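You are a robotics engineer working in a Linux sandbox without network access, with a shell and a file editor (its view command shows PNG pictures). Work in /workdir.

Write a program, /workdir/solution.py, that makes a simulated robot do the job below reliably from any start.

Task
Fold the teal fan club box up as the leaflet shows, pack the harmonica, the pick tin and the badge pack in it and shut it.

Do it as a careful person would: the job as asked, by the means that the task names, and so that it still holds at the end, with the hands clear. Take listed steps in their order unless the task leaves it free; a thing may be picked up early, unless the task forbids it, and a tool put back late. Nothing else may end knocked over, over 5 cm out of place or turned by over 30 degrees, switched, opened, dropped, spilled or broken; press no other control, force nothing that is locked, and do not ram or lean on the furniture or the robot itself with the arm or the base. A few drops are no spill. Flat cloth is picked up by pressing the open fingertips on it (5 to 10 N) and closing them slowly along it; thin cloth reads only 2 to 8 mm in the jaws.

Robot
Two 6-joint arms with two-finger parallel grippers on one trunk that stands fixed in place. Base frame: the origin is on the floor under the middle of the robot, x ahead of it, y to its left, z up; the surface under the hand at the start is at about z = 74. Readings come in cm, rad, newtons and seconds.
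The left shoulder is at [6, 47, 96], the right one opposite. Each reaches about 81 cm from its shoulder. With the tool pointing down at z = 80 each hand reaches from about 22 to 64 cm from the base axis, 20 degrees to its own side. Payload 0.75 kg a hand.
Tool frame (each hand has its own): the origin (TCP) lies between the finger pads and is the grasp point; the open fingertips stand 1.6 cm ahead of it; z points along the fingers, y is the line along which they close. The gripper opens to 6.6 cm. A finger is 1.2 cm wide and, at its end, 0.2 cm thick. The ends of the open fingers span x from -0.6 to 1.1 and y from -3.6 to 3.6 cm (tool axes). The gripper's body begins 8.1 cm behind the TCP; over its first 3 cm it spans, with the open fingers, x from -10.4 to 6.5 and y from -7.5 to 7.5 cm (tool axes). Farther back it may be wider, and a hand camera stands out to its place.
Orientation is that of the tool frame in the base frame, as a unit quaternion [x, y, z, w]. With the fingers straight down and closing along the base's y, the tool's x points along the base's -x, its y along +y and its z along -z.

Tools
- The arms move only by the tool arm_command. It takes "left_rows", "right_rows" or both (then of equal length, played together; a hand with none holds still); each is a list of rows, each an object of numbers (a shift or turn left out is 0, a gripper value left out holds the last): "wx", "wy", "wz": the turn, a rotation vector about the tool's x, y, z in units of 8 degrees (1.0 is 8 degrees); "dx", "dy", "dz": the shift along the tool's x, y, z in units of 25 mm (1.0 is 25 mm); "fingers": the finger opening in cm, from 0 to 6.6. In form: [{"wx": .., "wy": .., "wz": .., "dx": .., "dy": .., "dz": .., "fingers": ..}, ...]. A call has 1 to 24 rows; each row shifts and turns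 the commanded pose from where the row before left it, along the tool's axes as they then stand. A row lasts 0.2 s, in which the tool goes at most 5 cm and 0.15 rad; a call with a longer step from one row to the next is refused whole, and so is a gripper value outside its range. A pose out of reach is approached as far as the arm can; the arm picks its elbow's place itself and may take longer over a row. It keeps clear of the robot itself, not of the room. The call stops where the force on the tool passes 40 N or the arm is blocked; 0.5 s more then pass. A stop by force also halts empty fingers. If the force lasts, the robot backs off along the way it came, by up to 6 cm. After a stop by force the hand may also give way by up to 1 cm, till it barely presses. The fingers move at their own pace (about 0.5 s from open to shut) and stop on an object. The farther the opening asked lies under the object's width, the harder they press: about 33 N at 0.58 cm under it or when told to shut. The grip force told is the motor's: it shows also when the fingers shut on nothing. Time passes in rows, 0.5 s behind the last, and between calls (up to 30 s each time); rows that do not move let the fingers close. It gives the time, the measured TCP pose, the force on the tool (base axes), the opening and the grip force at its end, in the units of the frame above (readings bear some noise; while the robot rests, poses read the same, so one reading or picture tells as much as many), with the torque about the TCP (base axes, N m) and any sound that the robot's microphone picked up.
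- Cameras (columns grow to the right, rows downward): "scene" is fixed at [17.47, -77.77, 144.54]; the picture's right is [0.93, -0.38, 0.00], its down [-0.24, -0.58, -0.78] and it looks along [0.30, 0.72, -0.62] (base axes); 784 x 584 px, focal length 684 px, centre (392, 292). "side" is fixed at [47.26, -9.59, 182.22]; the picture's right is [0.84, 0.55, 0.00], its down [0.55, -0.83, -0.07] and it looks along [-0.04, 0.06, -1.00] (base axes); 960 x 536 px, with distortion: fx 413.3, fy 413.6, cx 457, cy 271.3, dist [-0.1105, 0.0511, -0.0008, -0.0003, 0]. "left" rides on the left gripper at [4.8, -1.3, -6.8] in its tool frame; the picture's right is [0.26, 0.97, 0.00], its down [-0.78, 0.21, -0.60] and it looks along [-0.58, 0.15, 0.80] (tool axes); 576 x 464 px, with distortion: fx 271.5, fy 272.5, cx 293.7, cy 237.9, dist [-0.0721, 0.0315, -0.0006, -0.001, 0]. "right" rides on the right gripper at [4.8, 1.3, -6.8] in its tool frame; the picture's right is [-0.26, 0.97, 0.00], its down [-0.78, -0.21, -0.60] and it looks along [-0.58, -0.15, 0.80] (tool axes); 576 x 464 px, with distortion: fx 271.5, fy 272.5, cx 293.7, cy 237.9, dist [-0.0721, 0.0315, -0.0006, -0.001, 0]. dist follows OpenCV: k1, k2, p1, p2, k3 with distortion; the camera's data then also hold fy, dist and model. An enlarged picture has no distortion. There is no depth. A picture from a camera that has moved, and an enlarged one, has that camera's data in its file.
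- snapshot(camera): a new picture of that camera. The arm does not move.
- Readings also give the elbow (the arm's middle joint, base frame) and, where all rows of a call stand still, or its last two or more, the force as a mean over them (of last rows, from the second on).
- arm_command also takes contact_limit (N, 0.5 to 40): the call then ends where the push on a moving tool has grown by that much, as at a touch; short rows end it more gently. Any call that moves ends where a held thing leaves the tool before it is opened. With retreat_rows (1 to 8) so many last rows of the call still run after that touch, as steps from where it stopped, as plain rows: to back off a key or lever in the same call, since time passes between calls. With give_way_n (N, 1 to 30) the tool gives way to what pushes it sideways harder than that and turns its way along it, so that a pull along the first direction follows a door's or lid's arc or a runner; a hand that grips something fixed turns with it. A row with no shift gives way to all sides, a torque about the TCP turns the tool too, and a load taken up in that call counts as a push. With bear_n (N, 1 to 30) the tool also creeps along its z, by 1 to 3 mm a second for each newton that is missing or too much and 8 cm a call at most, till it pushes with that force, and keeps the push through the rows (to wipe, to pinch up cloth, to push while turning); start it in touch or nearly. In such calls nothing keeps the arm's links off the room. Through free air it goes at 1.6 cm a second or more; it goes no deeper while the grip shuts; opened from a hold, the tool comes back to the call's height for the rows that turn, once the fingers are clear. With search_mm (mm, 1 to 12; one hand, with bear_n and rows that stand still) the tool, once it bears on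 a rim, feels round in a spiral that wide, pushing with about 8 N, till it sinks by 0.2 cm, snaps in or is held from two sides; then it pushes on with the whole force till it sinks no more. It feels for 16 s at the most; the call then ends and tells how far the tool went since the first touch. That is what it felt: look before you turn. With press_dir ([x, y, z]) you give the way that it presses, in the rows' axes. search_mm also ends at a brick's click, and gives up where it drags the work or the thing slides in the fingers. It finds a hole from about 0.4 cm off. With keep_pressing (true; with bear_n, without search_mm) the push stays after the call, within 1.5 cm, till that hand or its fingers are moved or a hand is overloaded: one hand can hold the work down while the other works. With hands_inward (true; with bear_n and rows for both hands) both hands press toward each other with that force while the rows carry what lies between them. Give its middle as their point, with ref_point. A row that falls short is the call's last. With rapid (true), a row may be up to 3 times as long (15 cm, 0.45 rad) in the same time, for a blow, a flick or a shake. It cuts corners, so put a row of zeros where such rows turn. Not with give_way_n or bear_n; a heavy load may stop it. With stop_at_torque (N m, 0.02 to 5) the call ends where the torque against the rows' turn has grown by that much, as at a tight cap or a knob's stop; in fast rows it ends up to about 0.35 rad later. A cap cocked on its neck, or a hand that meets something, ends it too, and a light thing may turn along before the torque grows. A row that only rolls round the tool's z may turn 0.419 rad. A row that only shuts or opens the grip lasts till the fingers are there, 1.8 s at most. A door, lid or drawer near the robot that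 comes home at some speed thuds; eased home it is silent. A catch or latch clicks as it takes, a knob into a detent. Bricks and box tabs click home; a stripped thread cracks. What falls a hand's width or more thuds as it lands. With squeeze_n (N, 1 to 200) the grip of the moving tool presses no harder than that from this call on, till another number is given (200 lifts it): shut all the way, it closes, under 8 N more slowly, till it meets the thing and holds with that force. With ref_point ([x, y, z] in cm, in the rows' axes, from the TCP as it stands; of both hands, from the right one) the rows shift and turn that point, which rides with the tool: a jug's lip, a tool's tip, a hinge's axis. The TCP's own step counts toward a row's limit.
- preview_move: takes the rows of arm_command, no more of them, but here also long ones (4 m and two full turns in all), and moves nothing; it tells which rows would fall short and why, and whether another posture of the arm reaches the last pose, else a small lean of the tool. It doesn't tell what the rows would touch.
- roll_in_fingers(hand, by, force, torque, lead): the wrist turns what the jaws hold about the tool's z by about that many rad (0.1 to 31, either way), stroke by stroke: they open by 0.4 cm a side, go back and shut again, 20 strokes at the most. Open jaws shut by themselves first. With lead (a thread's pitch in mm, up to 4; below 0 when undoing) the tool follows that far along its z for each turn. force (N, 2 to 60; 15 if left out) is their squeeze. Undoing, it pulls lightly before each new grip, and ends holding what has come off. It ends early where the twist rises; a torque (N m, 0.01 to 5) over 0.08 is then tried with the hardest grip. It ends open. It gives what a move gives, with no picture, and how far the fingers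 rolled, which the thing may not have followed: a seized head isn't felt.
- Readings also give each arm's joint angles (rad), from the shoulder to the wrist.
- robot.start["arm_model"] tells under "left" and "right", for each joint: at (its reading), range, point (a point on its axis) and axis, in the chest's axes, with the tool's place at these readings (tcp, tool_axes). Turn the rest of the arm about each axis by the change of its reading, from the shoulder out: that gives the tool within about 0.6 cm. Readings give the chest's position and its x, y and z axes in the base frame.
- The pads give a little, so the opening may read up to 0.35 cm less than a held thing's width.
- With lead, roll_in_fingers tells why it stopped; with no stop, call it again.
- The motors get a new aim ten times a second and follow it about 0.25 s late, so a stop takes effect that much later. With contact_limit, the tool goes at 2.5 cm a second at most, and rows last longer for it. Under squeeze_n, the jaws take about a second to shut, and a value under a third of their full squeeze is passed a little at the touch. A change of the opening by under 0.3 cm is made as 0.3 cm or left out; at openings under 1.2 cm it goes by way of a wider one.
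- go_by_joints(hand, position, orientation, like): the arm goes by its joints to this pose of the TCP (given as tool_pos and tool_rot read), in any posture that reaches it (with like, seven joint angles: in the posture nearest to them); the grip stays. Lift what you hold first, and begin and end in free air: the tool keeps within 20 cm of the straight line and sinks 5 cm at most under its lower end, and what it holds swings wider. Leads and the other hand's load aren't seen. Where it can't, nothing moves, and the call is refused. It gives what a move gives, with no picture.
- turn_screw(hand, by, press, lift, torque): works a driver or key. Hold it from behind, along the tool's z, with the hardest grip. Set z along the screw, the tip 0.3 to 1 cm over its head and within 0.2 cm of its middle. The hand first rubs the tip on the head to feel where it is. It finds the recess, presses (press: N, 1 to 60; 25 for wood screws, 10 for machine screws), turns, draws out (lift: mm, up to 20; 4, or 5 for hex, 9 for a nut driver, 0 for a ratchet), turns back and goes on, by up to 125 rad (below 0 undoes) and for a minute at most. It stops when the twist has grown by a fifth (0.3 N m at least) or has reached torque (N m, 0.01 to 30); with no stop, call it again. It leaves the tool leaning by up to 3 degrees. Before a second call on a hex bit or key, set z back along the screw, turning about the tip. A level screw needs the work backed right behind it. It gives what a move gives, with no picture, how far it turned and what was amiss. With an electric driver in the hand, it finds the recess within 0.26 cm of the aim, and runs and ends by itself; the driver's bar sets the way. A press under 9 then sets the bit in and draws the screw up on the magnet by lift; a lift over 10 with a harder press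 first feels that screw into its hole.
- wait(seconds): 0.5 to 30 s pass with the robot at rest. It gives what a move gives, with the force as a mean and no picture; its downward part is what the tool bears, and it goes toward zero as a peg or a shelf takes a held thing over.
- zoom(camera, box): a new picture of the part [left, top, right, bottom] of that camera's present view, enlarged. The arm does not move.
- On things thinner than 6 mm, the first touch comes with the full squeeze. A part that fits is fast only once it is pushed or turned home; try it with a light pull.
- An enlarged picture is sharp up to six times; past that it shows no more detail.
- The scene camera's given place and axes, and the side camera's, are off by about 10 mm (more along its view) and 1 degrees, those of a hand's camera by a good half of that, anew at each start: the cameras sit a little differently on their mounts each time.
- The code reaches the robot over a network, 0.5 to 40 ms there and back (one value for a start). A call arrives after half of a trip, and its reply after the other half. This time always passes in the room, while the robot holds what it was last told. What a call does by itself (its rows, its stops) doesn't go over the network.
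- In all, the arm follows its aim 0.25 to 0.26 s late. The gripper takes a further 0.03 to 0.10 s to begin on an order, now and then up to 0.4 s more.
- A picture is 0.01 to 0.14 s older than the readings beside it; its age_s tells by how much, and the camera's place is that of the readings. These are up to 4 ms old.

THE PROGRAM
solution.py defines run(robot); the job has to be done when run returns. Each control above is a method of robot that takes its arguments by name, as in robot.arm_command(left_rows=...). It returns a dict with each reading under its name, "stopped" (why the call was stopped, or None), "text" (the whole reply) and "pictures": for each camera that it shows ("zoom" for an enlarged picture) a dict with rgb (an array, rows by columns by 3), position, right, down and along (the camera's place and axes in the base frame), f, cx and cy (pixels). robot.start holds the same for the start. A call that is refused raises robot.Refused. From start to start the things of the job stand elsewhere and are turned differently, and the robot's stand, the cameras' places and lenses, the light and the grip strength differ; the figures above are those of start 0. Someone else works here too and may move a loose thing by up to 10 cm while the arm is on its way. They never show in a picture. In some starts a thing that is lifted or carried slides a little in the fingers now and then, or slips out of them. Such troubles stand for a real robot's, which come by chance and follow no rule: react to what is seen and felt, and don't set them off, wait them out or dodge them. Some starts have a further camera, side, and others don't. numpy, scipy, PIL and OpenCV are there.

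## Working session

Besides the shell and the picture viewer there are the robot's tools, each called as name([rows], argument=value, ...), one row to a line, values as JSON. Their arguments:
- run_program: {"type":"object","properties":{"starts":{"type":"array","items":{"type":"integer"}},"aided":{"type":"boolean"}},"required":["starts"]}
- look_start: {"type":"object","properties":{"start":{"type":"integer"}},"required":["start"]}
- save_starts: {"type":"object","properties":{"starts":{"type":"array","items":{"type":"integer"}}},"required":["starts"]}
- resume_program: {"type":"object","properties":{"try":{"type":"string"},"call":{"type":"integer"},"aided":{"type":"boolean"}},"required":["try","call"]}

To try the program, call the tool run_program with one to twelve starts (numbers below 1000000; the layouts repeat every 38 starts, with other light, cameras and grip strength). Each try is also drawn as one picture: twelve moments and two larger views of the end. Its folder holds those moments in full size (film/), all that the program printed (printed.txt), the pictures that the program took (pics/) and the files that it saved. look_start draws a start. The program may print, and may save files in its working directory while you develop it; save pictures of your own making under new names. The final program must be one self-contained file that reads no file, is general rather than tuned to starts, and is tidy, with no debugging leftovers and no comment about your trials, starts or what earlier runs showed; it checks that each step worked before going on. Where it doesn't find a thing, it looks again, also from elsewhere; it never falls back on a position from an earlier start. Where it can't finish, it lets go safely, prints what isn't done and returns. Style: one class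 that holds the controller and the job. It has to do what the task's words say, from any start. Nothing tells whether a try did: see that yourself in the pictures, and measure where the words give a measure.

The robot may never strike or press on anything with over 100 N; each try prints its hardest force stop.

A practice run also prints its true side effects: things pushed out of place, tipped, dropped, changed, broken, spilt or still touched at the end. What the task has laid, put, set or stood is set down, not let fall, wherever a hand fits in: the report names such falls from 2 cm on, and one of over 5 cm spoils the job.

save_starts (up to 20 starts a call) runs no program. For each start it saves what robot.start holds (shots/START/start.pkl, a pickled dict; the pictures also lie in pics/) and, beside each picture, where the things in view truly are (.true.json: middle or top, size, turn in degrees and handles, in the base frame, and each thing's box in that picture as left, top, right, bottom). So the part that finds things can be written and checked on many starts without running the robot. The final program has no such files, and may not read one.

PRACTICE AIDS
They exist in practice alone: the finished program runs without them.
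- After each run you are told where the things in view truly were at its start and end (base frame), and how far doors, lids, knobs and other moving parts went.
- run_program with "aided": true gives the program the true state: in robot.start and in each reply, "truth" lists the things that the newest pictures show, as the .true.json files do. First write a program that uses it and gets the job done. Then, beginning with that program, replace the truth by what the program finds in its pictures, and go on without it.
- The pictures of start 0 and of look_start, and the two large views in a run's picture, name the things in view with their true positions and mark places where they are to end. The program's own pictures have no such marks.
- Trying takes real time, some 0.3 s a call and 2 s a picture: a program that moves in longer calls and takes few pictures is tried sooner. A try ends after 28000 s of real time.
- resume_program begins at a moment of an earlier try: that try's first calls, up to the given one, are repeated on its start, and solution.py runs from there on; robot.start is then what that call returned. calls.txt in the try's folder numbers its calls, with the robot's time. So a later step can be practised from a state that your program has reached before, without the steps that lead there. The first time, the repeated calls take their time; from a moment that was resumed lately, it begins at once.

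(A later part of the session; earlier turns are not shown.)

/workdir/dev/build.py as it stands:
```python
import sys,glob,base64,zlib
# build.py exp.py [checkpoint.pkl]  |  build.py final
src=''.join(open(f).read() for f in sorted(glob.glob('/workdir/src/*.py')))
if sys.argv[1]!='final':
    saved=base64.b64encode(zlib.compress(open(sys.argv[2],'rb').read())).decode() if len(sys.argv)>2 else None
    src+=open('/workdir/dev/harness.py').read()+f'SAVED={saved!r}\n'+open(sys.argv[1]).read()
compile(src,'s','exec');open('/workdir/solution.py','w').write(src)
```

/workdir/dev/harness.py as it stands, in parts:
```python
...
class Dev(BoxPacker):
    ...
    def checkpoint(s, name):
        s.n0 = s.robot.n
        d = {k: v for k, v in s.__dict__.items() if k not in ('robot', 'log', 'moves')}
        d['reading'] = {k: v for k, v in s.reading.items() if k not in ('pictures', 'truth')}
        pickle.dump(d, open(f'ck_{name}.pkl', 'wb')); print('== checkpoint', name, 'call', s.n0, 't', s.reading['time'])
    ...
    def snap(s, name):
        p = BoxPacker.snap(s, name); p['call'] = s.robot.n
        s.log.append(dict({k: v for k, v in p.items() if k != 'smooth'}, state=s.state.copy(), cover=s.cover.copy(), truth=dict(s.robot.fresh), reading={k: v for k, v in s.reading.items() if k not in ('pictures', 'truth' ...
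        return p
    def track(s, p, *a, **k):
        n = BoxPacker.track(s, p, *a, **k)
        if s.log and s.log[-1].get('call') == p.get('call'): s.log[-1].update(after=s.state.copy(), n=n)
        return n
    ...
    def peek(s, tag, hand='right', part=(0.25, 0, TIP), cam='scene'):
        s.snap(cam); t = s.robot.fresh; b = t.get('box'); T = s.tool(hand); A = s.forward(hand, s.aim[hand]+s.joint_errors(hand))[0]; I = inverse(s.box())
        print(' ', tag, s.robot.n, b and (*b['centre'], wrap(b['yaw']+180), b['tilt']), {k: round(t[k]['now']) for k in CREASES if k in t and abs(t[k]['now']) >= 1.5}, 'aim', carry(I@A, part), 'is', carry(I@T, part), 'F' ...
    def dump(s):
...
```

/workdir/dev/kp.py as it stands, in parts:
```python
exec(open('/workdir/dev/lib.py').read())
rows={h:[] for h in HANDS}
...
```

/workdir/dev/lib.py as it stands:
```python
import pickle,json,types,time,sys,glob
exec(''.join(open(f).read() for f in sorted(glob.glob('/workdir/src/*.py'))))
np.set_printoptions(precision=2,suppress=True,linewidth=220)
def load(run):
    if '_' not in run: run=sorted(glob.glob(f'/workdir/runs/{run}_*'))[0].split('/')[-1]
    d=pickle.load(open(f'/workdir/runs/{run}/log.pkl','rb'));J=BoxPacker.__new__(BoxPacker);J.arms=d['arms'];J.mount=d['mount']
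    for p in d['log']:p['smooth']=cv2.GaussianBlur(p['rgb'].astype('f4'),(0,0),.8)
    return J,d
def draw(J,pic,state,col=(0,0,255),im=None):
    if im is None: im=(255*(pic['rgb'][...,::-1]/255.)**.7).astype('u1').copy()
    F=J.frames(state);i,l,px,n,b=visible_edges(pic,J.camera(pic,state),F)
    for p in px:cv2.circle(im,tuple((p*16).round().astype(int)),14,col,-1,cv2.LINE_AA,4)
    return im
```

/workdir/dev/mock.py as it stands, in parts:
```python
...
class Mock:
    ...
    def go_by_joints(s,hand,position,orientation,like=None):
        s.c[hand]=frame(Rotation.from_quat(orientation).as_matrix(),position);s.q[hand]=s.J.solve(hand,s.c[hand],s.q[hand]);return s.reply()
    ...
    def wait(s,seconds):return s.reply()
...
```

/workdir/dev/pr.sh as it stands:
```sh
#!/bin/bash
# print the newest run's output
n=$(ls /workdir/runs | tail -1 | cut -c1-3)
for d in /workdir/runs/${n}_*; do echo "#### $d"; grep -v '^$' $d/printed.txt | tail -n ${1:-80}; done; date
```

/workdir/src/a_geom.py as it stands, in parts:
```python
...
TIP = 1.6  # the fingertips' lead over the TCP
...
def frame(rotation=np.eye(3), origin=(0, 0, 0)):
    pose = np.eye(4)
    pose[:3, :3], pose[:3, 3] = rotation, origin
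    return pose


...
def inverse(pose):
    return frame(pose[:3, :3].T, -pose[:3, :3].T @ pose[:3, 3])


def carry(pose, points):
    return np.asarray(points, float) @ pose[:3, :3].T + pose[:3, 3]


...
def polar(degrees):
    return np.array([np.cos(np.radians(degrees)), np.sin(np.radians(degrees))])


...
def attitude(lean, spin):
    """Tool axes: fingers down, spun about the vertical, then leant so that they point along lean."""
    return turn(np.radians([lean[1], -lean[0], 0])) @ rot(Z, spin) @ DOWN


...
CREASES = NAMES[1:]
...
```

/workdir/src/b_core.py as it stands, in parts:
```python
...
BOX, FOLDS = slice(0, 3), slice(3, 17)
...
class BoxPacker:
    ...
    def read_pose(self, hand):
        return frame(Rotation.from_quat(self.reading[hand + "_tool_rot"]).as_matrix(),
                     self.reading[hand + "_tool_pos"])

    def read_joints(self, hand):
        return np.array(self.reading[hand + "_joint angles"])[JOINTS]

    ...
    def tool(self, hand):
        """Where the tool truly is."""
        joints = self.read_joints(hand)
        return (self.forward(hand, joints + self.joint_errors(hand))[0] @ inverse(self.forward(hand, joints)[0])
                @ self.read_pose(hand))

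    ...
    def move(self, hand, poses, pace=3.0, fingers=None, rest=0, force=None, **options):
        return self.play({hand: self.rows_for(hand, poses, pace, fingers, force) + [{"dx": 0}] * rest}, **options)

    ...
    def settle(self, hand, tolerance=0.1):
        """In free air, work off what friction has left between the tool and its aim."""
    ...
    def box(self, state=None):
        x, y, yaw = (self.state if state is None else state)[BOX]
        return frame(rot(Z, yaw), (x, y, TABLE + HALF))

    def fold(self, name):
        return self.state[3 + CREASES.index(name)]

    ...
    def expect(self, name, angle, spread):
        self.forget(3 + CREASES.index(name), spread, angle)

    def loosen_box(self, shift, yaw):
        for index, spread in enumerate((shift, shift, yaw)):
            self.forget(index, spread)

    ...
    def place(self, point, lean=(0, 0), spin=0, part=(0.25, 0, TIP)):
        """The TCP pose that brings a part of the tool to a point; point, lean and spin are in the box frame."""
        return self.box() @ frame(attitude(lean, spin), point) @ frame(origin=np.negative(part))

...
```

```bash
cd /workdir && python3 - <<'E'
h=open('dev/harness.py').read()
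h=h.replace("{k: round(t[k]['now']) for k in CREASES if k in t and abs(t[k]['now']) >= 1.5}","{k: round(t[k]['now'],1) for k in CREASES if k in t and abs(t[k]['now']) >= .7}").replace("@s.box()[:3,:3]).round(0))","@s.box()[:3,:3]).round(0), 'w', s.reading[hand+'_grip_width'], s.reading[hand+'_grasp_force'])")
open('dev/harness.py','w').write(h)
E
cat > dev/e3.py <<'E'
def experiment(j):
    j.move('left',[j.place((0,6.5,6),(10,-30),0),frame(attitude((0,0),0),(32,25,95))])
    j.checkpoint('free')
    F=np.array([0,0,-10.])
    for sg in(-1,1):
        def P(u,w,roll,width):return j.place((sg*u,0,w),(sg*roll,0),-90,(0.25,-sg*width/2,TIP))
        j.move('right',[P(7,12,-2.6,6.6),P(7,4,-2.6,6.6)],rest=1,fingers=6.6);j.loosen_box(.3,1);print(j.track(j.snap('right')),j.state[BOX])
        f=(0.25,-sg*3.3,TIP)
        j.move('right',[P(7,.7,-2.6,6.6)],pace=.7,rest=1);j.settle('right')
        j.move('right',[P(7,.25,-2.6,6.6)],pace=.5,rest=1,force=F);j.peek('press',part=f)
        j.move('right',[P(7.3,.25,-2.8,5.8)],pace=.5,rest=2,force=F,fingers=5.8);f=(0.25,-sg*2.9,TIP);j.peek('close',part=f)
        j.snap('right')
        for roll in(0,5,15,30,45):
            j.move('right',[P(7.3,.25,roll,5.8)],pace=.5,force=F,fingers=5.8 if roll<10 else 5.4 if roll>35 else 5.5);j.peek(f'roll{roll}',part=f)
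        j.snap('right')
        j.move('right',[P(7.3,.25,45,6.6)],pace=.5,rest=2,force=F,fingers=6.6);j.peek('open',part=f)
        j.move('right',[P(5,10,20,6.6)]);j.peek('away',part=f)
E
python3 dev/build.py dev/e3.py runs/009_start2/ck_held2.pkl; python3 dev/mock.py 2
```

```text
== checkpoint free call 36 t 3.3000000000000003
Traceback (most recent call last):
  File "<string>", line 711, in run
  File "<string>", line 728, in experiment
  File "<string>", line 481, in move
  File "<string>", line 472, in rows_for
  File "<string>", line 447, in trace
Trouble: the right hand cannot reach [ 49.7 -11.6  77.2] [ 0.82  0.8   1.42 -0.67  0.7   3.05] 81 38
```

resume_program(try="009_start2", call=35, aided=true)

```text
start 2: the program ran to its end; ended at 96 s after 43 calls; force stops 0; side effects: w box is still touched; picture: runs/013_start2/film.png
truly, at the start (base frame, cm): teal fan club box middle [39.8, -9.8, 74.1], turned 174.0 degrees; harmonica middle [49.1, 19.6, 75.8], turned 95.0 degrees; teal fan club box inside top [39.8, -9.9, 74.3], turned 174.0 degrees; pick tin middle [41.1, 18.8, 75.8], turned 95.0 degrees; badge pack middle [31.6, 18.0, 75.9], turned 95.0 degrees; teal fan club box right side middle [29.2, -8.7, 74.1], turned to -0.0 degrees (shut 90.0, open 0.0); teal fan club box right front ear middle [30.3, 2.5, 74.1], turned to -0.0 degrees (shut 90.0, open 0.0); teal fan club box right back ear middle [28.1, -19.8, 74.1], turned to 0.0 degrees (shut 90.0, open 0.0); picking board middle [39.6, 18.7, 74.4], turned 95.0 degrees; teal fan club box front wall middle [40.9, 1.3, 74.1], turned to -0.0 degrees (shut 90.0, open 0.0); teal fan club box back wall middle [38.7, -20.9, 74.1], turned to -0.0 degrees (shut 90.0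, open 0.0); teal fan club box wall top middle [41.2, 4.2, 74.1], turned to -0.0 degrees (shut 90.0, open 0.0); teal fan club box inner wall middle [41.5, 7.0, 74.1], turned to 0.0 degrees (shut 90.0, open 0.0); teal fan club box left side middle [50.4, -10.8, 74.1], turned to -0.0 degrees (shut 90.0, open 0.0); teal fan club box right lid wing middle [28.0, -30.9, 74.1], turned to 0.0 degrees (shut 90.0, open 0.0); teal fan club box left front ear middle [51.5, 0.4, 74.1], turned to -0.0 degrees (shut 90.0, open 0.0)
truly, at the end (base frame, cm): teal fan club box middle [40.1, -10.3, 74.1], turned 174.0 degrees; harmonica middle [49.1, 19.6, 75.8], turned 95.0 degrees; teal fan club box inside top [40.0, -10.5, 74.3], turned 174.0 degrees; badge pack middle [31.6, 18.0, 75.9], turned 95.0 degrees; teal fan club box left side middle [50.7, -11.4, 74.2], turned to 0.2 degrees (shut 90.0, open 0.0); teal fan club box left back ear middle [49.5, -22.5, 74.2], turned to 0.2 degrees (shut 90.0, open 0.0); teal fan club box left front ear middle [51.8, -0.2, 74.2], turned to 0.0 degrees (shut 90.0, open 0.0); teal fan club box back wall middle [38.9, -21.4, 74.1], turned to 0.0 degrees (shut 90.0, open 0.0); teal fan club box front wall middle [41.2, 0.8, 74.2], turned to 0.1 degrees (shut 90.0, open 0.0); teal fan club box wall top middle [41.5, 3.6, 74.2], turned to -0.0 degrees (shut 90.0, open 0.0); teal fan club box inner wall middle [41.8, 6.4, 74.2], turned to -0.0 degrees (shut 90.0, open 0.0); teal fan club box right side middle [29.5, -9.2, 74.2], turned to 0.1 degrees (shut 90.0, open 0.0); fan club box leaflet middle [71.0, -9.0, 87.3], turned -83.0 degrees; teal fan club box left lid wing middle [47.4, -33.4, 74.2], turned to 0.0 degrees (shut 90.0, open 0.0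); teal fan club box right back ear middle [28.3, -20.3, 74.2], turned to 0.2 degrees (shut 90.0, open 0.0); teal fan club box right front ear middle [30.6, 2.0, 74.2], turned to 0.0 degrees (shut 90.0, open 0.0)
truly, parts that move: teal fan club box right side turns from 90 (shut) to 0 (open) degrees: -0 at the start, -0 to 0.1 on the way, 0.1 at the end; teal fan club box right front ear turns from 90 (shut) to 0 (open) degrees: -0 at the start, -0 to -0 on the way, 0 at the end; teal fan club box right back ear turns from 90 (shut) to 0 (open) degrees: 0 at the start, 0 to 0.2 on the way, 0.2 at the end; teal fan club box front wall turns from 90 (shut) to 0 (open) degrees: -0 at the start, -0 to 0.1 on the way, 0.1 at the end; teal fan club box back wall turns from 90 (shut) to 0 (open) degrees: -0 at the start, -0 to 0.3 on the way, 0 at the end; teal fan club box wall top turns from 90 (shut) to 0 (open) degrees: -0 at the start, -0 to -0 on the way, -0 at the end; teal fan club box inner wall turns from 90 (shut) to 0 (open) degrees: 0 at the start, 0 to 0 on the way, -0 at the end; teal fan club box left side turns from 90 (shut) to 0 (open) degrees: -0 at the start, -0 to 9 on the way, 0.2 at the end
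```

```bash
cd /workdir && dev/pr.sh
```

```text
#### /workdir/runs/013_start2
== checkpoint free call 36 t 62.0
111 [ 40.7  -10.27  -5.65]
  press 44 (40.3, -10.5, 74.1, -6.0, 0) {} aim [-7.   -0.    0.25] is [-7.13 -0.24  0.2 ] F [-1. -1. 20.] w 6.59 0.0
  close 46 (40.1, -10.4, 74.1, -6.0, 0) {} aim [-7.3   0.    0.25] is [-7.42 -0.19  0.2 ] F [-2. -2. 17.] w 5.85 1.1
  roll0 49 (40.1, -10.4, 74.1, -6.0, 0) {} aim [-7.3  -0.    0.25] is [-7.41 -0.17  0.18] F [-5. -8. 15.] w 5.77 0.1
  roll5 51 (40.1, -10.4, 74.1, -6.0, 0) {} aim [-7.3  -0.    0.25] is [-7.4 -0.2  0.2] F [-5. -8. 15.] w 5.74 0.1
  roll15 53 (40.0, -10.4, 74.1, -6.0, 0) {} aim [-7.3  -0.    0.25] is [-7.24 -0.18  0.17] F [-4. -7. 14.] w 5.37 0.0
  roll30 55 (40.0, -10.4, 74.1, -6.0, 0) {} aim [-7.3  -0.    0.25] is [-7.22 -0.19  0.16] F [-5. -6. 14.] w 5.33 0.0
  roll45 57 (40.0, -10.4, 74.1, -6.0, 0) {} aim [-7.3  -0.    0.25] is [-7.2  -0.16  0.12] F [-3. -4. 13.] w 5.25 0.0
  open 60 (40.1, -10.3, 74.1, -6.0, 0) {} aim [-7.58 -0.    0.53] is [-7.52 -0.06  0.47] F [6. 5. 6.] w 6.44 0.1
  away 62 (40.2, -10.3, 74.1, -6.0, 0) {} aim [-5.38 -0.   10.14] is [-5.41  0.1  10.17] F [ 6.  8. -0.] w 6.55 0.0
138 [ 40.7  -10.15  -5.28]
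  press 67 (40.2, -10.3, 74.1, -6.0, 0) {} aim [ 7.   -0.    0.25] is [ 6.97 -0.12  0.15] F [-8. -7. 14.] w 6.51 0.0
  close 69 (40.3, -10.3, 74.1, -6.0, 0) {} aim [ 7.3  -0.    0.25] is [ 7.5  -0.09  0.12] F [ 5.  4. 13.] w 6.03 6.7
  roll0 72 (40.3, -10.3, 74.1, -6.0, 0) {'far': 3.1} aim [ 7.3  -0.    0.25] is [ 7.45 -0.1   0.11] F [10.  9.  5.] w 6.03 6.8
  roll5 74 (40.2, -10.3, 74.1, -6.0, 0) {'far': 9.0} aim [ 7.3  -0.    0.25] is [ 7.38 -0.16  0.15] F [10.  9.  5.] w 5.99 5.1
  roll15 76 (40.1, -10.3, 74.1, -6.0, 0) {} aim [ 7.3  -0.    0.25] is [ 7.31 -0.2   0.11] F [7. 6. 6.] w 5.44 0.1
  roll30 78 (40.1, -10.3, 74.1, -6.0, 0) {} aim [7.3  0.   0.25] is [ 7.24 -0.17  0.13] F [5. 6. 5.] w 5.4 0.0
Traceback (most recent call last):
  File "solution.py", line 711, in run
    try: experiment(j)
         ~~~~~~~~~~^^^
  File "solution.py", line 728, in experiment
    j.move('right',[P(7.3,.25,roll,5.8)],pace=.5,force=F,fingers=5.8 if roll<10 else 5.4 if roll>35 else 5.5);j.peek(f'roll{roll}',part=f)
    ~~~~~~^^^^^^^^^^^^^^^^^^^^^^^^^^^^^^^^^^^^^^^^^^^^^^^^^^^^^^^^^^^^^^^^^^^^^^^^^^^^^^^^^^^^^^^^^^^^^^^^^^^
  File "solution.py", line 481, in move
    return self.play({hand: self.rows_for(hand, poses, pace, fingers, force) + [{"dx": 0}] * rest}, **options)
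                            ~~~~~~~~~~~~~^^^^^^^^^^^^^^^^^^^^^^^^^^^^^^^^^^^
  File "solution.py", line 472, in rows_for
    for joints in self.trace(hand, poses, pace):
                  ~~~~~~~~~~^^^^^^^^^^^^^^^^^^^
  File "solution.py", line 447, in trace
    raise Trouble(f"the {hand} hand cannot reach {np.round(step[:3, 3], 1)} {joints}")
<run_path>.Trouble: the right hand cannot reach [ 49.6 -11.2  77.2] [ 0.83  0.81  1.41 -0.67  0.7   3.04]
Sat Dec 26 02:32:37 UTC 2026
```

```bash
cd /workdir && cat > dev/e3.py <<'E'
def experiment(j):
    F=np.array([0,0,-15.])
    for sg,spin,sq in((-1,-90,8),(1,90,5)):
        def P(u,w,roll,width):return j.place((sg*u,0,w),(sg*roll,0),spin,(0.25,width/2,TIP))
        j.move('right',[P(7,12,-2.6,6.6),P(7,4,-2.6,6.6)],rest=1,fingers=6.6);j.loosen_box(.3,1);print(j.track(j.snap('right')),j.state[BOX])
        f=(0.25,3.3,TIP)
        j.move('right',[P(7,.7,-2.9,6.6)],pace=.7,rest=1);j.settle('right')
        j.move('right',[P(7,.2,-2.9,6.6)],pace=.5,rest=1,force=F);j.peek('press',part=f)
        j.move('right',[P(7.3,.2,-3,5.9)],pace=.5,rest=5,force=F,fingers=5.,squeeze_n=sq);f=(0.25,2.95,TIP);j.peek('close',part=f)
        j.snap('right')
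        for roll in(0,5,10,15,22,30,38,45):
            j.move('right',[P(7.3,.2,roll,j.reading['right_grip_width'])],pace=.5,force=F);j.peek(f'roll{roll}',part=f)
            if roll in(5,15,30,45):j.snap('right')
            if j.reading['right_grasp_force']<1:break
        j.move('right',[P(7.3,.2,roll,6.6)],pace=.5,rest=2,force=F,fingers=6.6);j.peek('open',part=f)
        j.move('right',[P(5,10,20,6.6)]);j.peek('away',part=f)
E
python3 dev/build.py dev/e3.py runs/013_start2/ck_free.pkl; python3 dev/mock.py 2
```

```text
ok 71 33
```

resume_program(try="013_start2", call=36, aided=true)

```text
start 2: the program ran to its end; ended at 102 s after 45 calls; force stops 1, the hardest at 40 N; side effects: none; picture: runs/014_start2/film.png
truly, at the start (base frame, cm): teal fan club box middle [39.8, -9.8, 74.1], turned 174.0 degrees; harmonica middle [49.1, 19.6, 75.8], turned 95.0 degrees; teal fan club box inside top [39.8, -9.9, 74.3], turned 174.0 degrees; pick tin middle [41.1, 18.8, 75.8], turned 95.0 degrees; badge pack middle [31.6, 18.0, 75.9], turned 95.0 degrees; teal fan club box right side middle [29.2, -8.7, 74.1], turned to -0.0 degrees (shut 90.0, open 0.0); teal fan club box right front ear middle [30.3, 2.5, 74.1], turned to -0.0 degrees (shut 90.0, open 0.0); teal fan club box right back ear middle [28.1, -19.8, 74.1], turned to 0.0 degrees (shut 90.0, open 0.0); picking board middle [39.6, 18.7, 74.4], turned 95.0 degrees; teal fan club box front wall middle [40.9, 1.3, 74.1], turned to -0.0 degrees (shut 90.0, open 0.0); teal fan club box back wall middle [38.7, -20.9, 74.1], turned to -0.0 degrees (shut 90.0, open 0.0); teal fan club box wall top middle [41.2, 4.2, 74.1], turned to -0.0 degrees (shut 90.0, open 0.0); teal fan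 club box inner wall middle [41.5, 7.0, 74.1], turned to 0.0 degrees (shut 90.0, open 0.0); teal fan club box left side middle [50.4, -10.8, 74.1], turned to -0.0 degrees (shut 90.0, open 0.0); teal fan club box right lid wing middle [28.0, -30.9, 74.1], turned to 0.0 degrees (shut 90.0, open 0.0); teal fan club box left front ear middle [51.5, 0.4, 74.1], turned to -0.0 degrees (shut 90.0, open 0.0)
truly, at the end (base frame, cm): teal fan club box middle [39.6, -10.3, 74.1], turned 174.0 degrees; harmonica middle [49.1, 19.6, 75.8], turned 95.0 degrees; teal fan club box inside top [39.6, -10.5, 74.3], turned 174.0 degrees; pick tin middle [41.1, 18.8, 75.8], turned 95.0 degrees; badge pack middle [31.6, 18.0, 75.9], turned 95.0 degrees; teal fan club box left side middle [50.3, -11.4, 74.2], turned to 0.2 degrees (shut 90.0, open 0.0); teal fan club box left front ear middle [51.4, -0.2, 74.2], turned to 0.1 degrees (shut 90.0, open 0.0); teal fan club box left back ear middle [49.1, -22.4, 74.2], turned to 0.5 degrees (shut 90.0, open 0.0); teal fan club box front wall middle [40.8, 0.8, 74.2], turned to 0.0 degrees (shut 90.0, open 0.0); teal fan club box back wall middle [38.5, -21.4, 74.2], turned to 0.0 degrees (shut 90.0, open 0.0); teal fan club box wall top middle [41.0, 3.7, 74.2], turned to -0.0 degrees (shut 90.0, open 0.0); teal fan club box inner wall middle [41.3, 6.4, 74.2], turned to -0.0 degrees (shut 90.0, open 0.0); teal fan club box right side middle [29.0, -9.2, 74.2], turned to 1.1 degrees (shut 90.0, open 0.0); fan club box leaflet middle [71.0, -9.0, 87.3], turned -83.0 degrees; picking board middle [39.6, 18.7, 74.4], turned 95.0 degrees; teal fan club box right front ear middle [30.2, 2.0, 74.2], turned to 0.0 degrees (shut 90.0, open 0.0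)
truly, parts that move: teal fan club box right side turns from 90 (shut) to 0 (open) degrees: -0 at the start, -0 to 1.1 on the way, 1.1 at the end; teal fan club box right front ear turns from 90 (shut) to 0 (open) degrees: -0 at the start, -0 to -0 on the way, 0 at the end; teal fan club box right back ear turns from 90 (shut) to 0 (open) degrees: 0 at the start, 0 to 0.4 on the way, 0.4 at the end; teal fan club box front wall turns from 90 (shut) to 0 (open) degrees: -0 at the start, -0 to 0.1 on the way, 0 at the end; teal fan club box back wall turns from 90 (shut) to 0 (open) degrees: -0 at the start, -0 to 0.2 on the way, 0 at the end; teal fan club box wall top turns from 90 (shut) to 0 (open) degrees: -0 at the start, -0 to -0 on the way, -0 at the end; teal fan club box inner wall turns from 90 (shut) to 0 (open) degrees: 0 at the start, 0 to 0 on the way, -0 at the end; teal fan club box left side turns from 90 (shut) to 0 (open) degrees: -0 at the start, -0 to 13.9 on the way, 0.2 at the end
```

```bash
cd /workdir && dev/pr.sh
```

```text
#### /workdir/runs/014_start2
111 [ 40.69 -10.26  -5.63]
  press 42 (40.3, -10.5, 74.2, -6.0, 0) {} aim [-7.  -0.   0.2] is [-7.02 -0.11  0.21] F [-1. -6. 24.] w 6.59 0.1
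  close 44 (39.9, -10.3, 74.1, -5.0, 0) {} aim [-7.3  0.   0.2] is [-7.64 -0.03  0.17] F [-2. -6. 27.] w 6.03 6.0
  roll0 47 (39.9, -10.3, 74.1, -5.0, 0) {'near': 1.0} aim [-7.36 -0.    0.2 ] is [-7.51 -0.01  0.17] F [-5. -9. 22.] w 5.74 5.7
  roll5 49 (39.9, -10.3, 74.1, -5.0, 0) {'near': 1.1} aim [-7.22 -0.    0.19] is [-7.18 -0.05  0.18] F [-4. -7. 21.] w 5.07 0.1
   STOPPED call 51 stopped in row 1 (right hand): the force on the tool passed its limit at 40 N (the readings are from after the stop); the commanded pose is now the measured one
  open 52 (40.1, -10.2, 74.1, -6.0, 0) {'near': 1.1} aim [-7.68  0.11  0.19] is [-7.64  0.12  0.22] F [-2. -1.  3.] w 6.55 0.1
  away 54 (40.1, -10.2, 74.1, -6.0, 0) {'near': 1.1} aim [-5.33 -0.   10.12] is [-5.07  0.15 10.57] F [-2. -2. -2.] w 6.25 0.1
62 [40.87 -9.89 -5.28]
  press 64 (40.1, -10.2, 74.1, -6.0, 0) {'near': 1.1} aim [ 7.  -0.   0.2] is [ 6.77 -0.13  0.17] F [-4. -4. 22.] w 6.4 0.1
  close 66 (40.3, -10.1, 74.1, -6.0, 0) {'near': 1.1} aim [ 7.3 -0.   0.2] is [ 7.47 -0.12  0.11] F [-5. -5. 16.] w 5.66 3.2
  roll0 69 (40.2, -10.2, 74.1, -6.0, 0) {'near': 1.1, 'far': 3.6} aim [ 7.18 -0.    0.2 ] is [ 7.46 -0.19  0.11] F [11.  9.  9.] w 5.48 6.9
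  roll5 71 (40.2, -10.2, 74.1, -6.0, 0) {'near': 1.1, 'far': 8.6} aim [ 7.09 -0.    0.18] is [ 7.41 -0.2   0.11] F [11. 10.  8.] w 5.48 6.0
  roll10 74 (40.2, -10.2, 74.1, -6.0, 0) {'near': 1.1, 'far': 13.9} aim [ 7.09 -0.    0.16] is [ 7.39 -0.26  0.1 ] F [8. 7. 9.] w 5.48 6.2
  roll15 76 (40.2, -10.2, 74.1, -6.0, 0) {'near': 1.1} aim [ 7.1  -0.    0.15] is [ 7.16 -0.21  0.04] F [5. 7. 8.] w 5.0 0.0
  open 79 (39.8, -10.2, 74.1, -6.0, 0) {'near': 1.1} aim [ 7.64 -0.    0.29] is [ 7.44 -0.28  0.24] F [-6. -7. 21.] w 6.51 0.0
  away 81 (39.6, -10.3, 74.1, -6.0, 0) {'near': 1.1} aim [ 5.33 -0.   10.12] is [ 5.47  0.04 10.48] F [ 6.  9. -3.] w 6.59 0.0
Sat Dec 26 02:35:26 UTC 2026
```

```bash
cd /workdir && python3 - <<'E'
exec(open('/workdir/dev/lib.py').read())
J,d=load('014')
P=[p for p in d['log'] if p['camera']=='right']
ims=[]
for p in P[1:3]+P[4:7]:
    k=4;x0,y0=140,190
    im=(255*(p['rgb'][...,::-1]/255.)**.5).astype('u1')[y0:y0+100,x0:x0+130]
    im=cv2.resize(im,None,fx=k,fy=k,interpolation=cv2.INTER_CUBIC);cv2.putText(im,str(p['call']),(5,20),0,.7,(0,0,255),2);ims.append(im)
ims.append(cv2.resize(P[5]['rgb'][...,::-1],(520,400)))
cv2.imwrite('/tmp/m.png',np.vstack([np.hstack(ims[:3]),np.hstack(ims[3:])]))
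E
```

```text
(no output)
```

View /tmp/m.png

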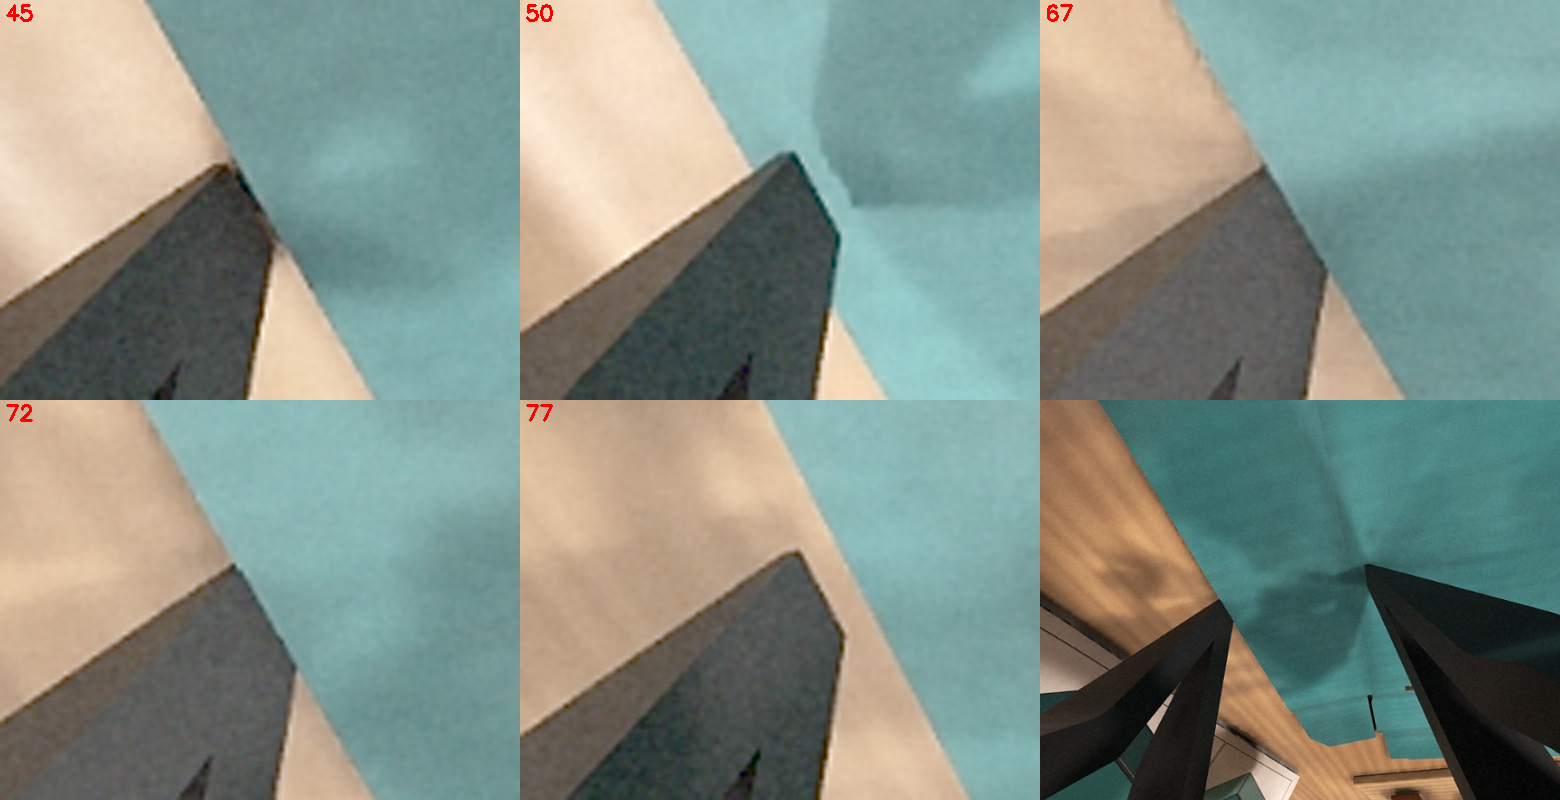

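```bash
cd /workdir && cat > dev/e3.py <<'E'
def experiment(j):
    F=np.array([0,0,-14.])
    for sg,spin,sq in((-1,-90,12),(1,90,15)):
        def P(u,w,roll,width):return j.place((sg*u,0,w),(sg*roll,0),spin,(0.25,width/2,TIP))
        W=lambda:j.reading['right_grip_width']
        j.move('right',[P(7,12,-2.6,6.6),P(7,4,-2.6,6.6)],rest=1,fingers=6.6);j.loosen_box(.5,1);print(j.track(j.snap('right')),j.state[BOX])
        f=(0.25,3.3,TIP)
        j.move('right',[P(7,.7,-2.9,6.6)],pace=.7,rest=1);j.settle('right')
        j.move('right',[P(7,.2,-2.9,6.6)],pace=.5,rest=1,force=F*.5);j.peek('press',part=f)
        j.move('right',[P(7.3,.2,-2.6,5.9)],pace=.5,rest=5,force=F,fingers=5.,squeeze_n=sq);f=(0.25,W()/2,TIP);j.peek('close',part=f)
        u=abs(carry(inverse(j.box())@j.tool('right'),f)[0])
        for roll in(0,5,10,15,22,30,38,45):
            j.move('right',[P(u,.17,roll,W())],pace=.5,force=F*(1.2 if sg<0 else 1.6));j.peek(f'roll{roll}',part=(0.25,W()/2,TIP))
            if roll in(15,45):j.snap('right')
            if j.reading['right_grasp_force']<1:break
        j.move('right',[P(u,.5,roll,W())],pace=.5)
        j.move('right',[P(u-.5,1.5,roll,6.6)],pace=.5,rest=2,fingers=6.6);j.peek('open',part=f)
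        j.move('right',[P(3,10,20,6.6)]);j.peek('away',part=f)
    j.checkpoint('a')
E
python3 dev/build.py dev/e3.py runs/013_start2/ck_free.pkl; python3 dev/mock.py 2
```

```text
== checkpoint a call 71 t 34.3
ok 71 34
```

resume_program(try="013_start2", call=36, aided=true)

```text
start 2: the program ran to its end; ended at 108 s after 51 calls; force stops 0; side effects: none; picture: runs/015_start2/film.png
truly, at the start (base frame, cm): teal fan club box middle [39.8, -9.8, 74.1], turned 174.0 degrees; harmonica middle [49.1, 19.6, 75.8], turned 95.0 degrees; teal fan club box inside top [39.8, -9.9, 74.3], turned 174.0 degrees; pick tin middle [41.1, 18.8, 75.8], turned 95.0 degrees; badge pack middle [31.6, 18.0, 75.9], turned 95.0 degrees; teal fan club box right side middle [29.2, -8.7, 74.1], turned to -0.0 degrees (shut 90.0, open 0.0); teal fan club box right front ear middle [30.3, 2.5, 74.1], turned to -0.0 degrees (shut 90.0, open 0.0); teal fan club box right back ear middle [28.1, -19.8, 74.1], turned to 0.0 degrees (shut 90.0, open 0.0); picking board middle [39.6, 18.7, 74.4], turned 95.0 degrees; teal fan club box front wall middle [40.9, 1.3, 74.1], turned to -0.0 degrees (shut 90.0, open 0.0); teal fan club box back wall middle [38.7, -20.9, 74.1], turned to -0.0 degrees (shut 90.0, open 0.0); teal fan club box wall top middle [41.2, 4.2, 74.1], turned to -0.0 degrees (shut 90.0, open 0.0); teal fan club box inner wall middle [41.5, 7.0, 74.1], turned to 0.0 degrees (shut 90.0, open 0.0); teal fan club box left side middle [50.4, -10.8, 74.1], turned to -0.0 degrees (shut 90.0, open 0.0); teal fan club box right lid wing middle [28.0, -30.9, 74.1], turned to 0.0 degrees (shut 90.0, open 0.0); teal fan club box left front ear middle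 [51.5, 0.4, 74.1], turned to -0.0 degrees (shut 90.0, open 0.0)
truly, at the end (base frame, cm): teal fan club box middle [40.1, -10.5, 74.1], turned 174.0 degrees; harmonica middle [49.1, 19.6, 75.8], turned 95.0 degrees; teal fan club box inside top [40.1, -10.6, 74.3], turned 174.0 degrees; pick tin middle [41.1, 18.8, 75.8], turned 95.0 degrees; badge pack middle [31.6, 18.0, 75.9], turned 95.0 degrees; teal fan club box left side middle [50.7, -11.6, 74.2], turned to 0.4 degrees (shut 90.0, open 0.0); teal fan club box left front ear middle [51.9, -0.4, 74.2], turned to 0.1 degrees (shut 90.0, open 0.0); teal fan club box front wall middle [41.3, 0.6, 74.2], turned to 0.1 degrees (shut 90.0, open 0.0); teal fan club box left back ear middle [49.5, -22.7, 74.2], turned to 0.1 degrees (shut 90.0, open 0.0); teal fan club box back wall middle [38.9, -21.6, 74.2], turned to 0.0 degrees (shut 90.0, open 0.0); teal fan club box wall top middle [41.6, 3.5, 74.2], turned to -0.0 degrees (shut 90.0, open 0.0); teal fan club box right side middle [29.7, -9.3, 75.0], turned to 19.9 degrees (shut 90.0, open 0.0); teal fan club box inner wall middle [41.9, 6.2, 74.2], turned to -0.0 degrees (shut 90.0, open 0.0); picking board middle [39.6, 18.7, 74.4], turned 95.0 degrees; teal fan club box right front ear middle [30.9, 1.8, 75.0], turned to 0.0 degrees (shut 90.0, open 0.0); teal fan club box right back ear middle [28.5, -20.4, 75.0], turned to 0.1 degrees (shut 90.0, open 0.0)
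truly, parts that move: teal fan club box right side turns from 90 (shut) to 0 (open) degrees: -0 at the start, -0 to 44.2 on the way, 19.9 at the end; teal fan club box right front ear turns from 90 (shut) to 0 (open) degrees: -0 at the start, -0 to -0 on the way, 0 at the end; teal fan club box right back ear turns from 90 (shut) to 0 (open) degrees: 0 at the start, 0 to 0.1 on the way, 0.1 at the end; teal fan club box front wall turns from 90 (shut) to 0 (open) degrees: -0 at the start, -0 to 0.2 on the way, 0.1 at the end; teal fan club box back wall turns from 90 (shut) to 0 (open) degrees: -0 at the start, -0 to 0.1 on the way, 0 at the end; teal fan club box wall top turns from 90 (shut) to 0 (open) degrees: -0 at the start, -0 to -0 on the way, -0 at the end; teal fan club box inner wall turns from 90 (shut) to 0 (open) degrees: 0 at the start, 0 to 0 on the way, -0 at the end; teal fan club box left side turns from 90 (shut) to 0 (open) degrees: -0 at the start, -0 to 0.5 on the way, 0.4 at the end
```

```bash
cd /workdir && dev/pr.sh
```

```text
#### /workdir/runs/015_start2
111 [ 40.7  -10.23  -5.62]
  press 43 (40.3, -10.5, 74.2, -6.0, 0) {} aim [-7.  -0.   0.2] is [-7.04  0.02  0.28] F [-1. -5. 12.] w 6.59 0.2
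  close 45 (40.0, -10.4, 74.1, -6.0, 0) {} aim [-7.57  0.    0.19] is [-7.76  0.09  0.17] F [-4. -6. 19.] w 5.37 10.6
  roll0 47 (40.0, -10.4, 74.1, -6.0, 0) {'near': 2.5} aim [-7.76  0.    0.17] is [-7.75  0.08  0.19] F [-3. -6. 22.] w 5.37 10.6
  roll5 49 (40.0, -10.4, 74.1, -6.0, 0) {'near': 8.0} aim [-7.76 -0.    0.17] is [-7.74  0.09  0.18] F [-4. -6. 21.] w 5.37 10.1
  roll10 51 (40.0, -10.4, 74.1, -6.0, 0) {'near': 13.4} aim [-7.78 -0.    0.17] is [-7.74  0.06  0.2 ] F [-4. -6. 21.] w 5.33 9.3
  roll15 53 (40.0, -10.4, 74.1, -6.0, 0) {'near': 19.2} aim [-7.78 -0.    0.18] is [-7.76  0.08  0.22] F [-5. -5. 21.] w 5.29 8.8
  roll22 56 (40.0, -10.4, 74.1, -6.0, 0) {'near': 27.0} aim [-7.77 -0.    0.18] is [-7.74  0.09  0.24] F [-4. -5. 21.] w 5.25 7.2
  roll30 58 (40.0, -10.4, 74.1, -6.0, 0) {'near': 35.4} aim [-7.79 -0.    0.19] is [-7.74  0.09  0.26] F [-5. -5. 22.] w 5.18 5.8
  roll38 60 (40.0, -10.4, 74.1, -6.0, 0) {'near': 44.2} aim [-7.78 -0.    0.19] is [-7.73  0.09  0.28] F [-4. -4. 20.] w 5.11 3.4
   STOPPED call 61 stopped in row 4 (right hand): the held thing left the tool; the commanded pose is now the measured one
  roll45 62 (40.4, -10.4, 74.1, -6.0, 0) {'near': 19.9} aim [-8.01  0.04  0.26] is [-7.99  0.05  0.29] F [ 0. -0.  5.] w 4.88 0.1
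  open 66 (40.4, -10.4, 74.1, -6.0, 0) {'near': 19.9} aim [-7.69 -0.    1.93] is [-7.21  0.31  2.61] F [ 8.  8. -4.] w 6.59 0.1
  away 68 (40.4, -10.4, 74.1, -6.0, 0) {'near': 19.9} aim [-3.58 -0.   10.21] is [-3.44  0.22 10.95] F [ 7.  7. -0.] w 6.59 0.0
63 [ 41.16 -10.13  -5.79]
  press 78 (40.4, -10.4, 74.1, -6.0, 0) {'near': 19.9} aim [ 7.  -0.   0.2] is [ 6.9  -0.17  0.19] F [-7. -6. 10.] w 6.55 0.0
  close 80 (40.1, -10.5, 74.2, -6.0, 0) {'near': 19.9} aim [ 7.73 -0.    0.18] is [ 7.77 -0.26  0.11] F [-1.  0.  0.] w 5.03 0.2
  roll0 82 (40.1, -10.5, 74.1, -6.0, 0) {'near': 19.9} aim [ 7.75 -0.    0.17] is [ 7.74 -0.28  0.1 ] F [ 8.  7. 12.] w 5.07 0.9
  open 85 (40.1, -10.5, 74.1, -6.0, 0) {'near': 19.9} aim [ 8.05 -0.    1.5 ] is [8.14 0.31 2.31] F [ 0.  1. -4.] w 6.59 0.1
  away 87 (40.1, -10.5, 74.1, -6.0, 0) {'near': 19.9} aim [ 3.74 -0.   10.27] is [ 4.    0.52 11.32] F [ 7.  8. -1.] w 6.59 0.0
== checkpoint a call 87 t 107.8
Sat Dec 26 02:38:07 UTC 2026
```

```bash
cd /workdir && cat > dev/e4.py <<'E'
def sync(j,h):
    T=j.read_pose(h);j.reading=j.robot.go_by_joints(hand=h,position=T[:3,3].tolist(),orientation=Rotation.from_matrix(T[:3,:3]).as_quat().tolist())
    j.command[h]=T;j.aim[h]=j.read_joints(h);j.learnt[h]*=0
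def experiment(j):
    F=np.array([0,0,-12.]);sync(j,'right');j.expect('near',20,3)
    sg,spin=-1,-90
    def P(u,w,roll,width):return j.place((sg*u,0,w),(sg*roll,0),spin,(0.25,width/2,TIP))
    W=lambda:j.reading['right_grip_width']
    peek=lambda t:j.peek(t,part=(0.25,W()/2,TIP))
    j.move('right',[P(7.6,12,0,6.6),P(7.6,5,0,6.6)],rest=1,fingers=6.6);j.loosen_box(.5,1);print(j.track(j.snap('right')),j.state[BOX],j.fold('near'))
    j.move('right',[P(7.6,.8,0,6.6)],pace=.7,rest=1);j.settle('right')
    j.move('right',[P(7.6,.17,0,6.6)],pace=.5,rest=1,force=F);peek('press')
    a=20
    for cycle in range(4):
        w=5*polar(a)[0]+.65
        j.move('right',[P(7.6,.17,0,w)],pace=.5,rest=2,force=F,fingers=w-.35,squeeze_n=12);peek('close')
        for k in range(9):
            if j.reading['right_grasp_force']>7 or W()<.5:break
            w=max(0,W()-.6)
            j.move('right',[P(7.6,.17,0,w)],pace=.5,rest=1,force=F,fingers=w);peek('more')
        w=W()
        for roll in((15,30,45) if w>1 else (15,30)):
            j.move('right',[P(7.6,.2,roll,w)],pace=1,force=F,fingers=max(0,w-.4-roll*.004));peek(f'roll{roll}')
        j.move('right',[P(7.6,.2,roll-25,w)],pace=1,force=F);peek('back')
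        j.move('right',[P(7.6,.2,roll-28,min(6.6,w+1.2)),P(7.6,.2,0,min(6.6,w+1.2))],pace=1,force=F,fingers=min(6.6,w+1.2));peek('rest')
        a=j.robot.truth['near']['now']
        if a>80:break
    j.move('right',[P(7.6,10,0,W())]);peek('away');j.reading=j.robot.wait(seconds=10);peek('later')
    j.checkpoint('b')
E
python3 dev/build.py dev/e4.py runs/015_start2/ck_a.pkl
```

```text
(no output)
```

resume_program(try="015_start2", call=87, aided=true)

```text
start 2: the program ran to its end; ended at 182 s after 86 calls; force stops 0; side effects: none; picture: runs/016_start2/film.png
truly, at the start (base frame, cm): teal fan club box middle [39.8, -9.8, 74.1], turned 174.0 degrees; harmonica middle [49.1, 19.6, 75.8], turned 95.0 degrees; teal fan club box inside top [39.8, -9.9, 74.3], turned 174.0 degrees; pick tin middle [41.1, 18.8, 75.8], turned 95.0 degrees; badge pack middle [31.6, 18.0, 75.9], turned 95.0 degrees; teal fan club box right side middle [29.2, -8.7, 74.1], turned to -0.0 degrees (shut 90.0, open 0.0); teal fan club box right front ear middle [30.3, 2.5, 74.1], turned to -0.0 degrees (shut 90.0, open 0.0); teal fan club box right back ear middle [28.1, -19.8, 74.1], turned to 0.0 degrees (shut 90.0, open 0.0); picking board middle [39.6, 18.7, 74.4], turned 95.0 degrees; teal fan club box front wall middle [40.9, 1.3, 74.1], turned to -0.0 degrees (shut 90.0, open 0.0); teal fan club box back wall middle [38.7, -20.9, 74.1], turned to -0.0 degrees (shut 90.0, open 0.0); teal fan club box wall top middle [41.2, 4.2, 74.1], turned to -0.0 degrees (shut 90.0, open 0.0); teal fan club box inner wall middle [41.5, 7.0, 74.1], turned to 0.0 degrees (shut 90.0, open 0.0); teal fan club box left side middle [50.4, -10.8, 74.1], turned to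 -0.0 degrees (shut 90.0, open 0.0); teal fan club box right lid wing middle [28.0, -30.9, 74.1], turned to 0.0 degrees (shut 90.0, open 0.0); teal fan club box left front ear middle [51.5, 0.4, 74.1], turned to -0.0 degrees (shut 90.0, open 0.0)
truly, at the end (base frame, cm): teal fan club box middle [41.5, -10.0, 74.2], turned 173.0 degrees; harmonica middle [49.1, 19.6, 75.8], turned 95.0 degrees; teal fan club box inside top [41.5, -10.2, 74.3], turned 173.0 degrees; badge pack middle [31.6, 18.0, 75.9], turned 95.0 degrees; teal fan club box right side middle [32.3, -8.8, 76.4], turned to 61.7 degrees (shut 90.0, open 0.0); teal fan club box right back ear middle [30.8, -19.8, 76.4], turned to 0.1 degrees (shut 90.0, open 0.0); teal fan club box right front ear middle [33.7, 2.4, 76.4], turned to 0.0 degrees (shut 90.0, open 0.0); teal fan club box back wall middle [40.1, -21.1, 74.2], turned to -0.0 degrees (shut 90.0, open 0.0); teal fan club box front wall middle [43.0, 1.1, 74.2], turned to 0.0 degrees (shut 90.0, open 0.0); teal fan club box wall top middle [43.4, 3.9, 74.1], turned to 0.0 degrees (shut 90.0, open 0.0); picking board middle [39.6, 18.7, 74.4], turned 95.0 degrees; teal fan club box inner wall middle [43.7, 6.7, 74.2], turned to 0.0 degrees (shut 90.0, open 0.0); teal fan club box left side middle [52.1, -11.4, 74.2], turned to 0.5 degrees (shut 90.0, open 0.0); teal fan club box right lid wing middle [29.1, -30.7, 74.2], turned to 0.1 degrees (shut 90.0, open 0.0); teal fan club box left back ear middle [50.7, -22.4, 74.2], turned to 0.3 degrees (shut 90.0, open 0.0); teal fan club box lid middle [38.7, -31.6, 74.1], turned to 0.0 degrees (shut 90.0, open 0.0)
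truly, parts that move: teal fan club box right side turns from 90 (shut) to 0 (open) degrees: -0 at the start, -0 to 112.9 on the way, 61.7 at the end; teal fan club box right front ear turns from 90 (shut) to 0 (open) degrees: -0 at the start, -0 to -0 on the way, 0 at the end; teal fan club box right back ear turns from 90 (shut) to 0 (open) degrees: 0 at the start, 0 to 0.1 on the way, 0.1 at the end; teal fan club box front wall turns from 90 (shut) to 0 (open) degrees: -0 at the start, -0 to 0.2 on the way, 0 at the end; teal fan club box back wall turns from 90 (shut) to 0 (open) degrees: -0 at the start, -0 to 0.2 on the way, -0 at the end; teal fan club box wall top turns from 90 (shut) to 0 (open) degrees: -0 at the start, -0 to -0 on the way, 0 at the end; teal fan club box inner wall turns from 90 (shut) to 0 (open) degrees: 0 at the start, 0 to 0 on the way, 0 at the end; teal fan club box left side turns from 90 (shut) to 0 (open) degrees: -0 at the start, -0 to 0.5 on the way, 0.5 at the end
```

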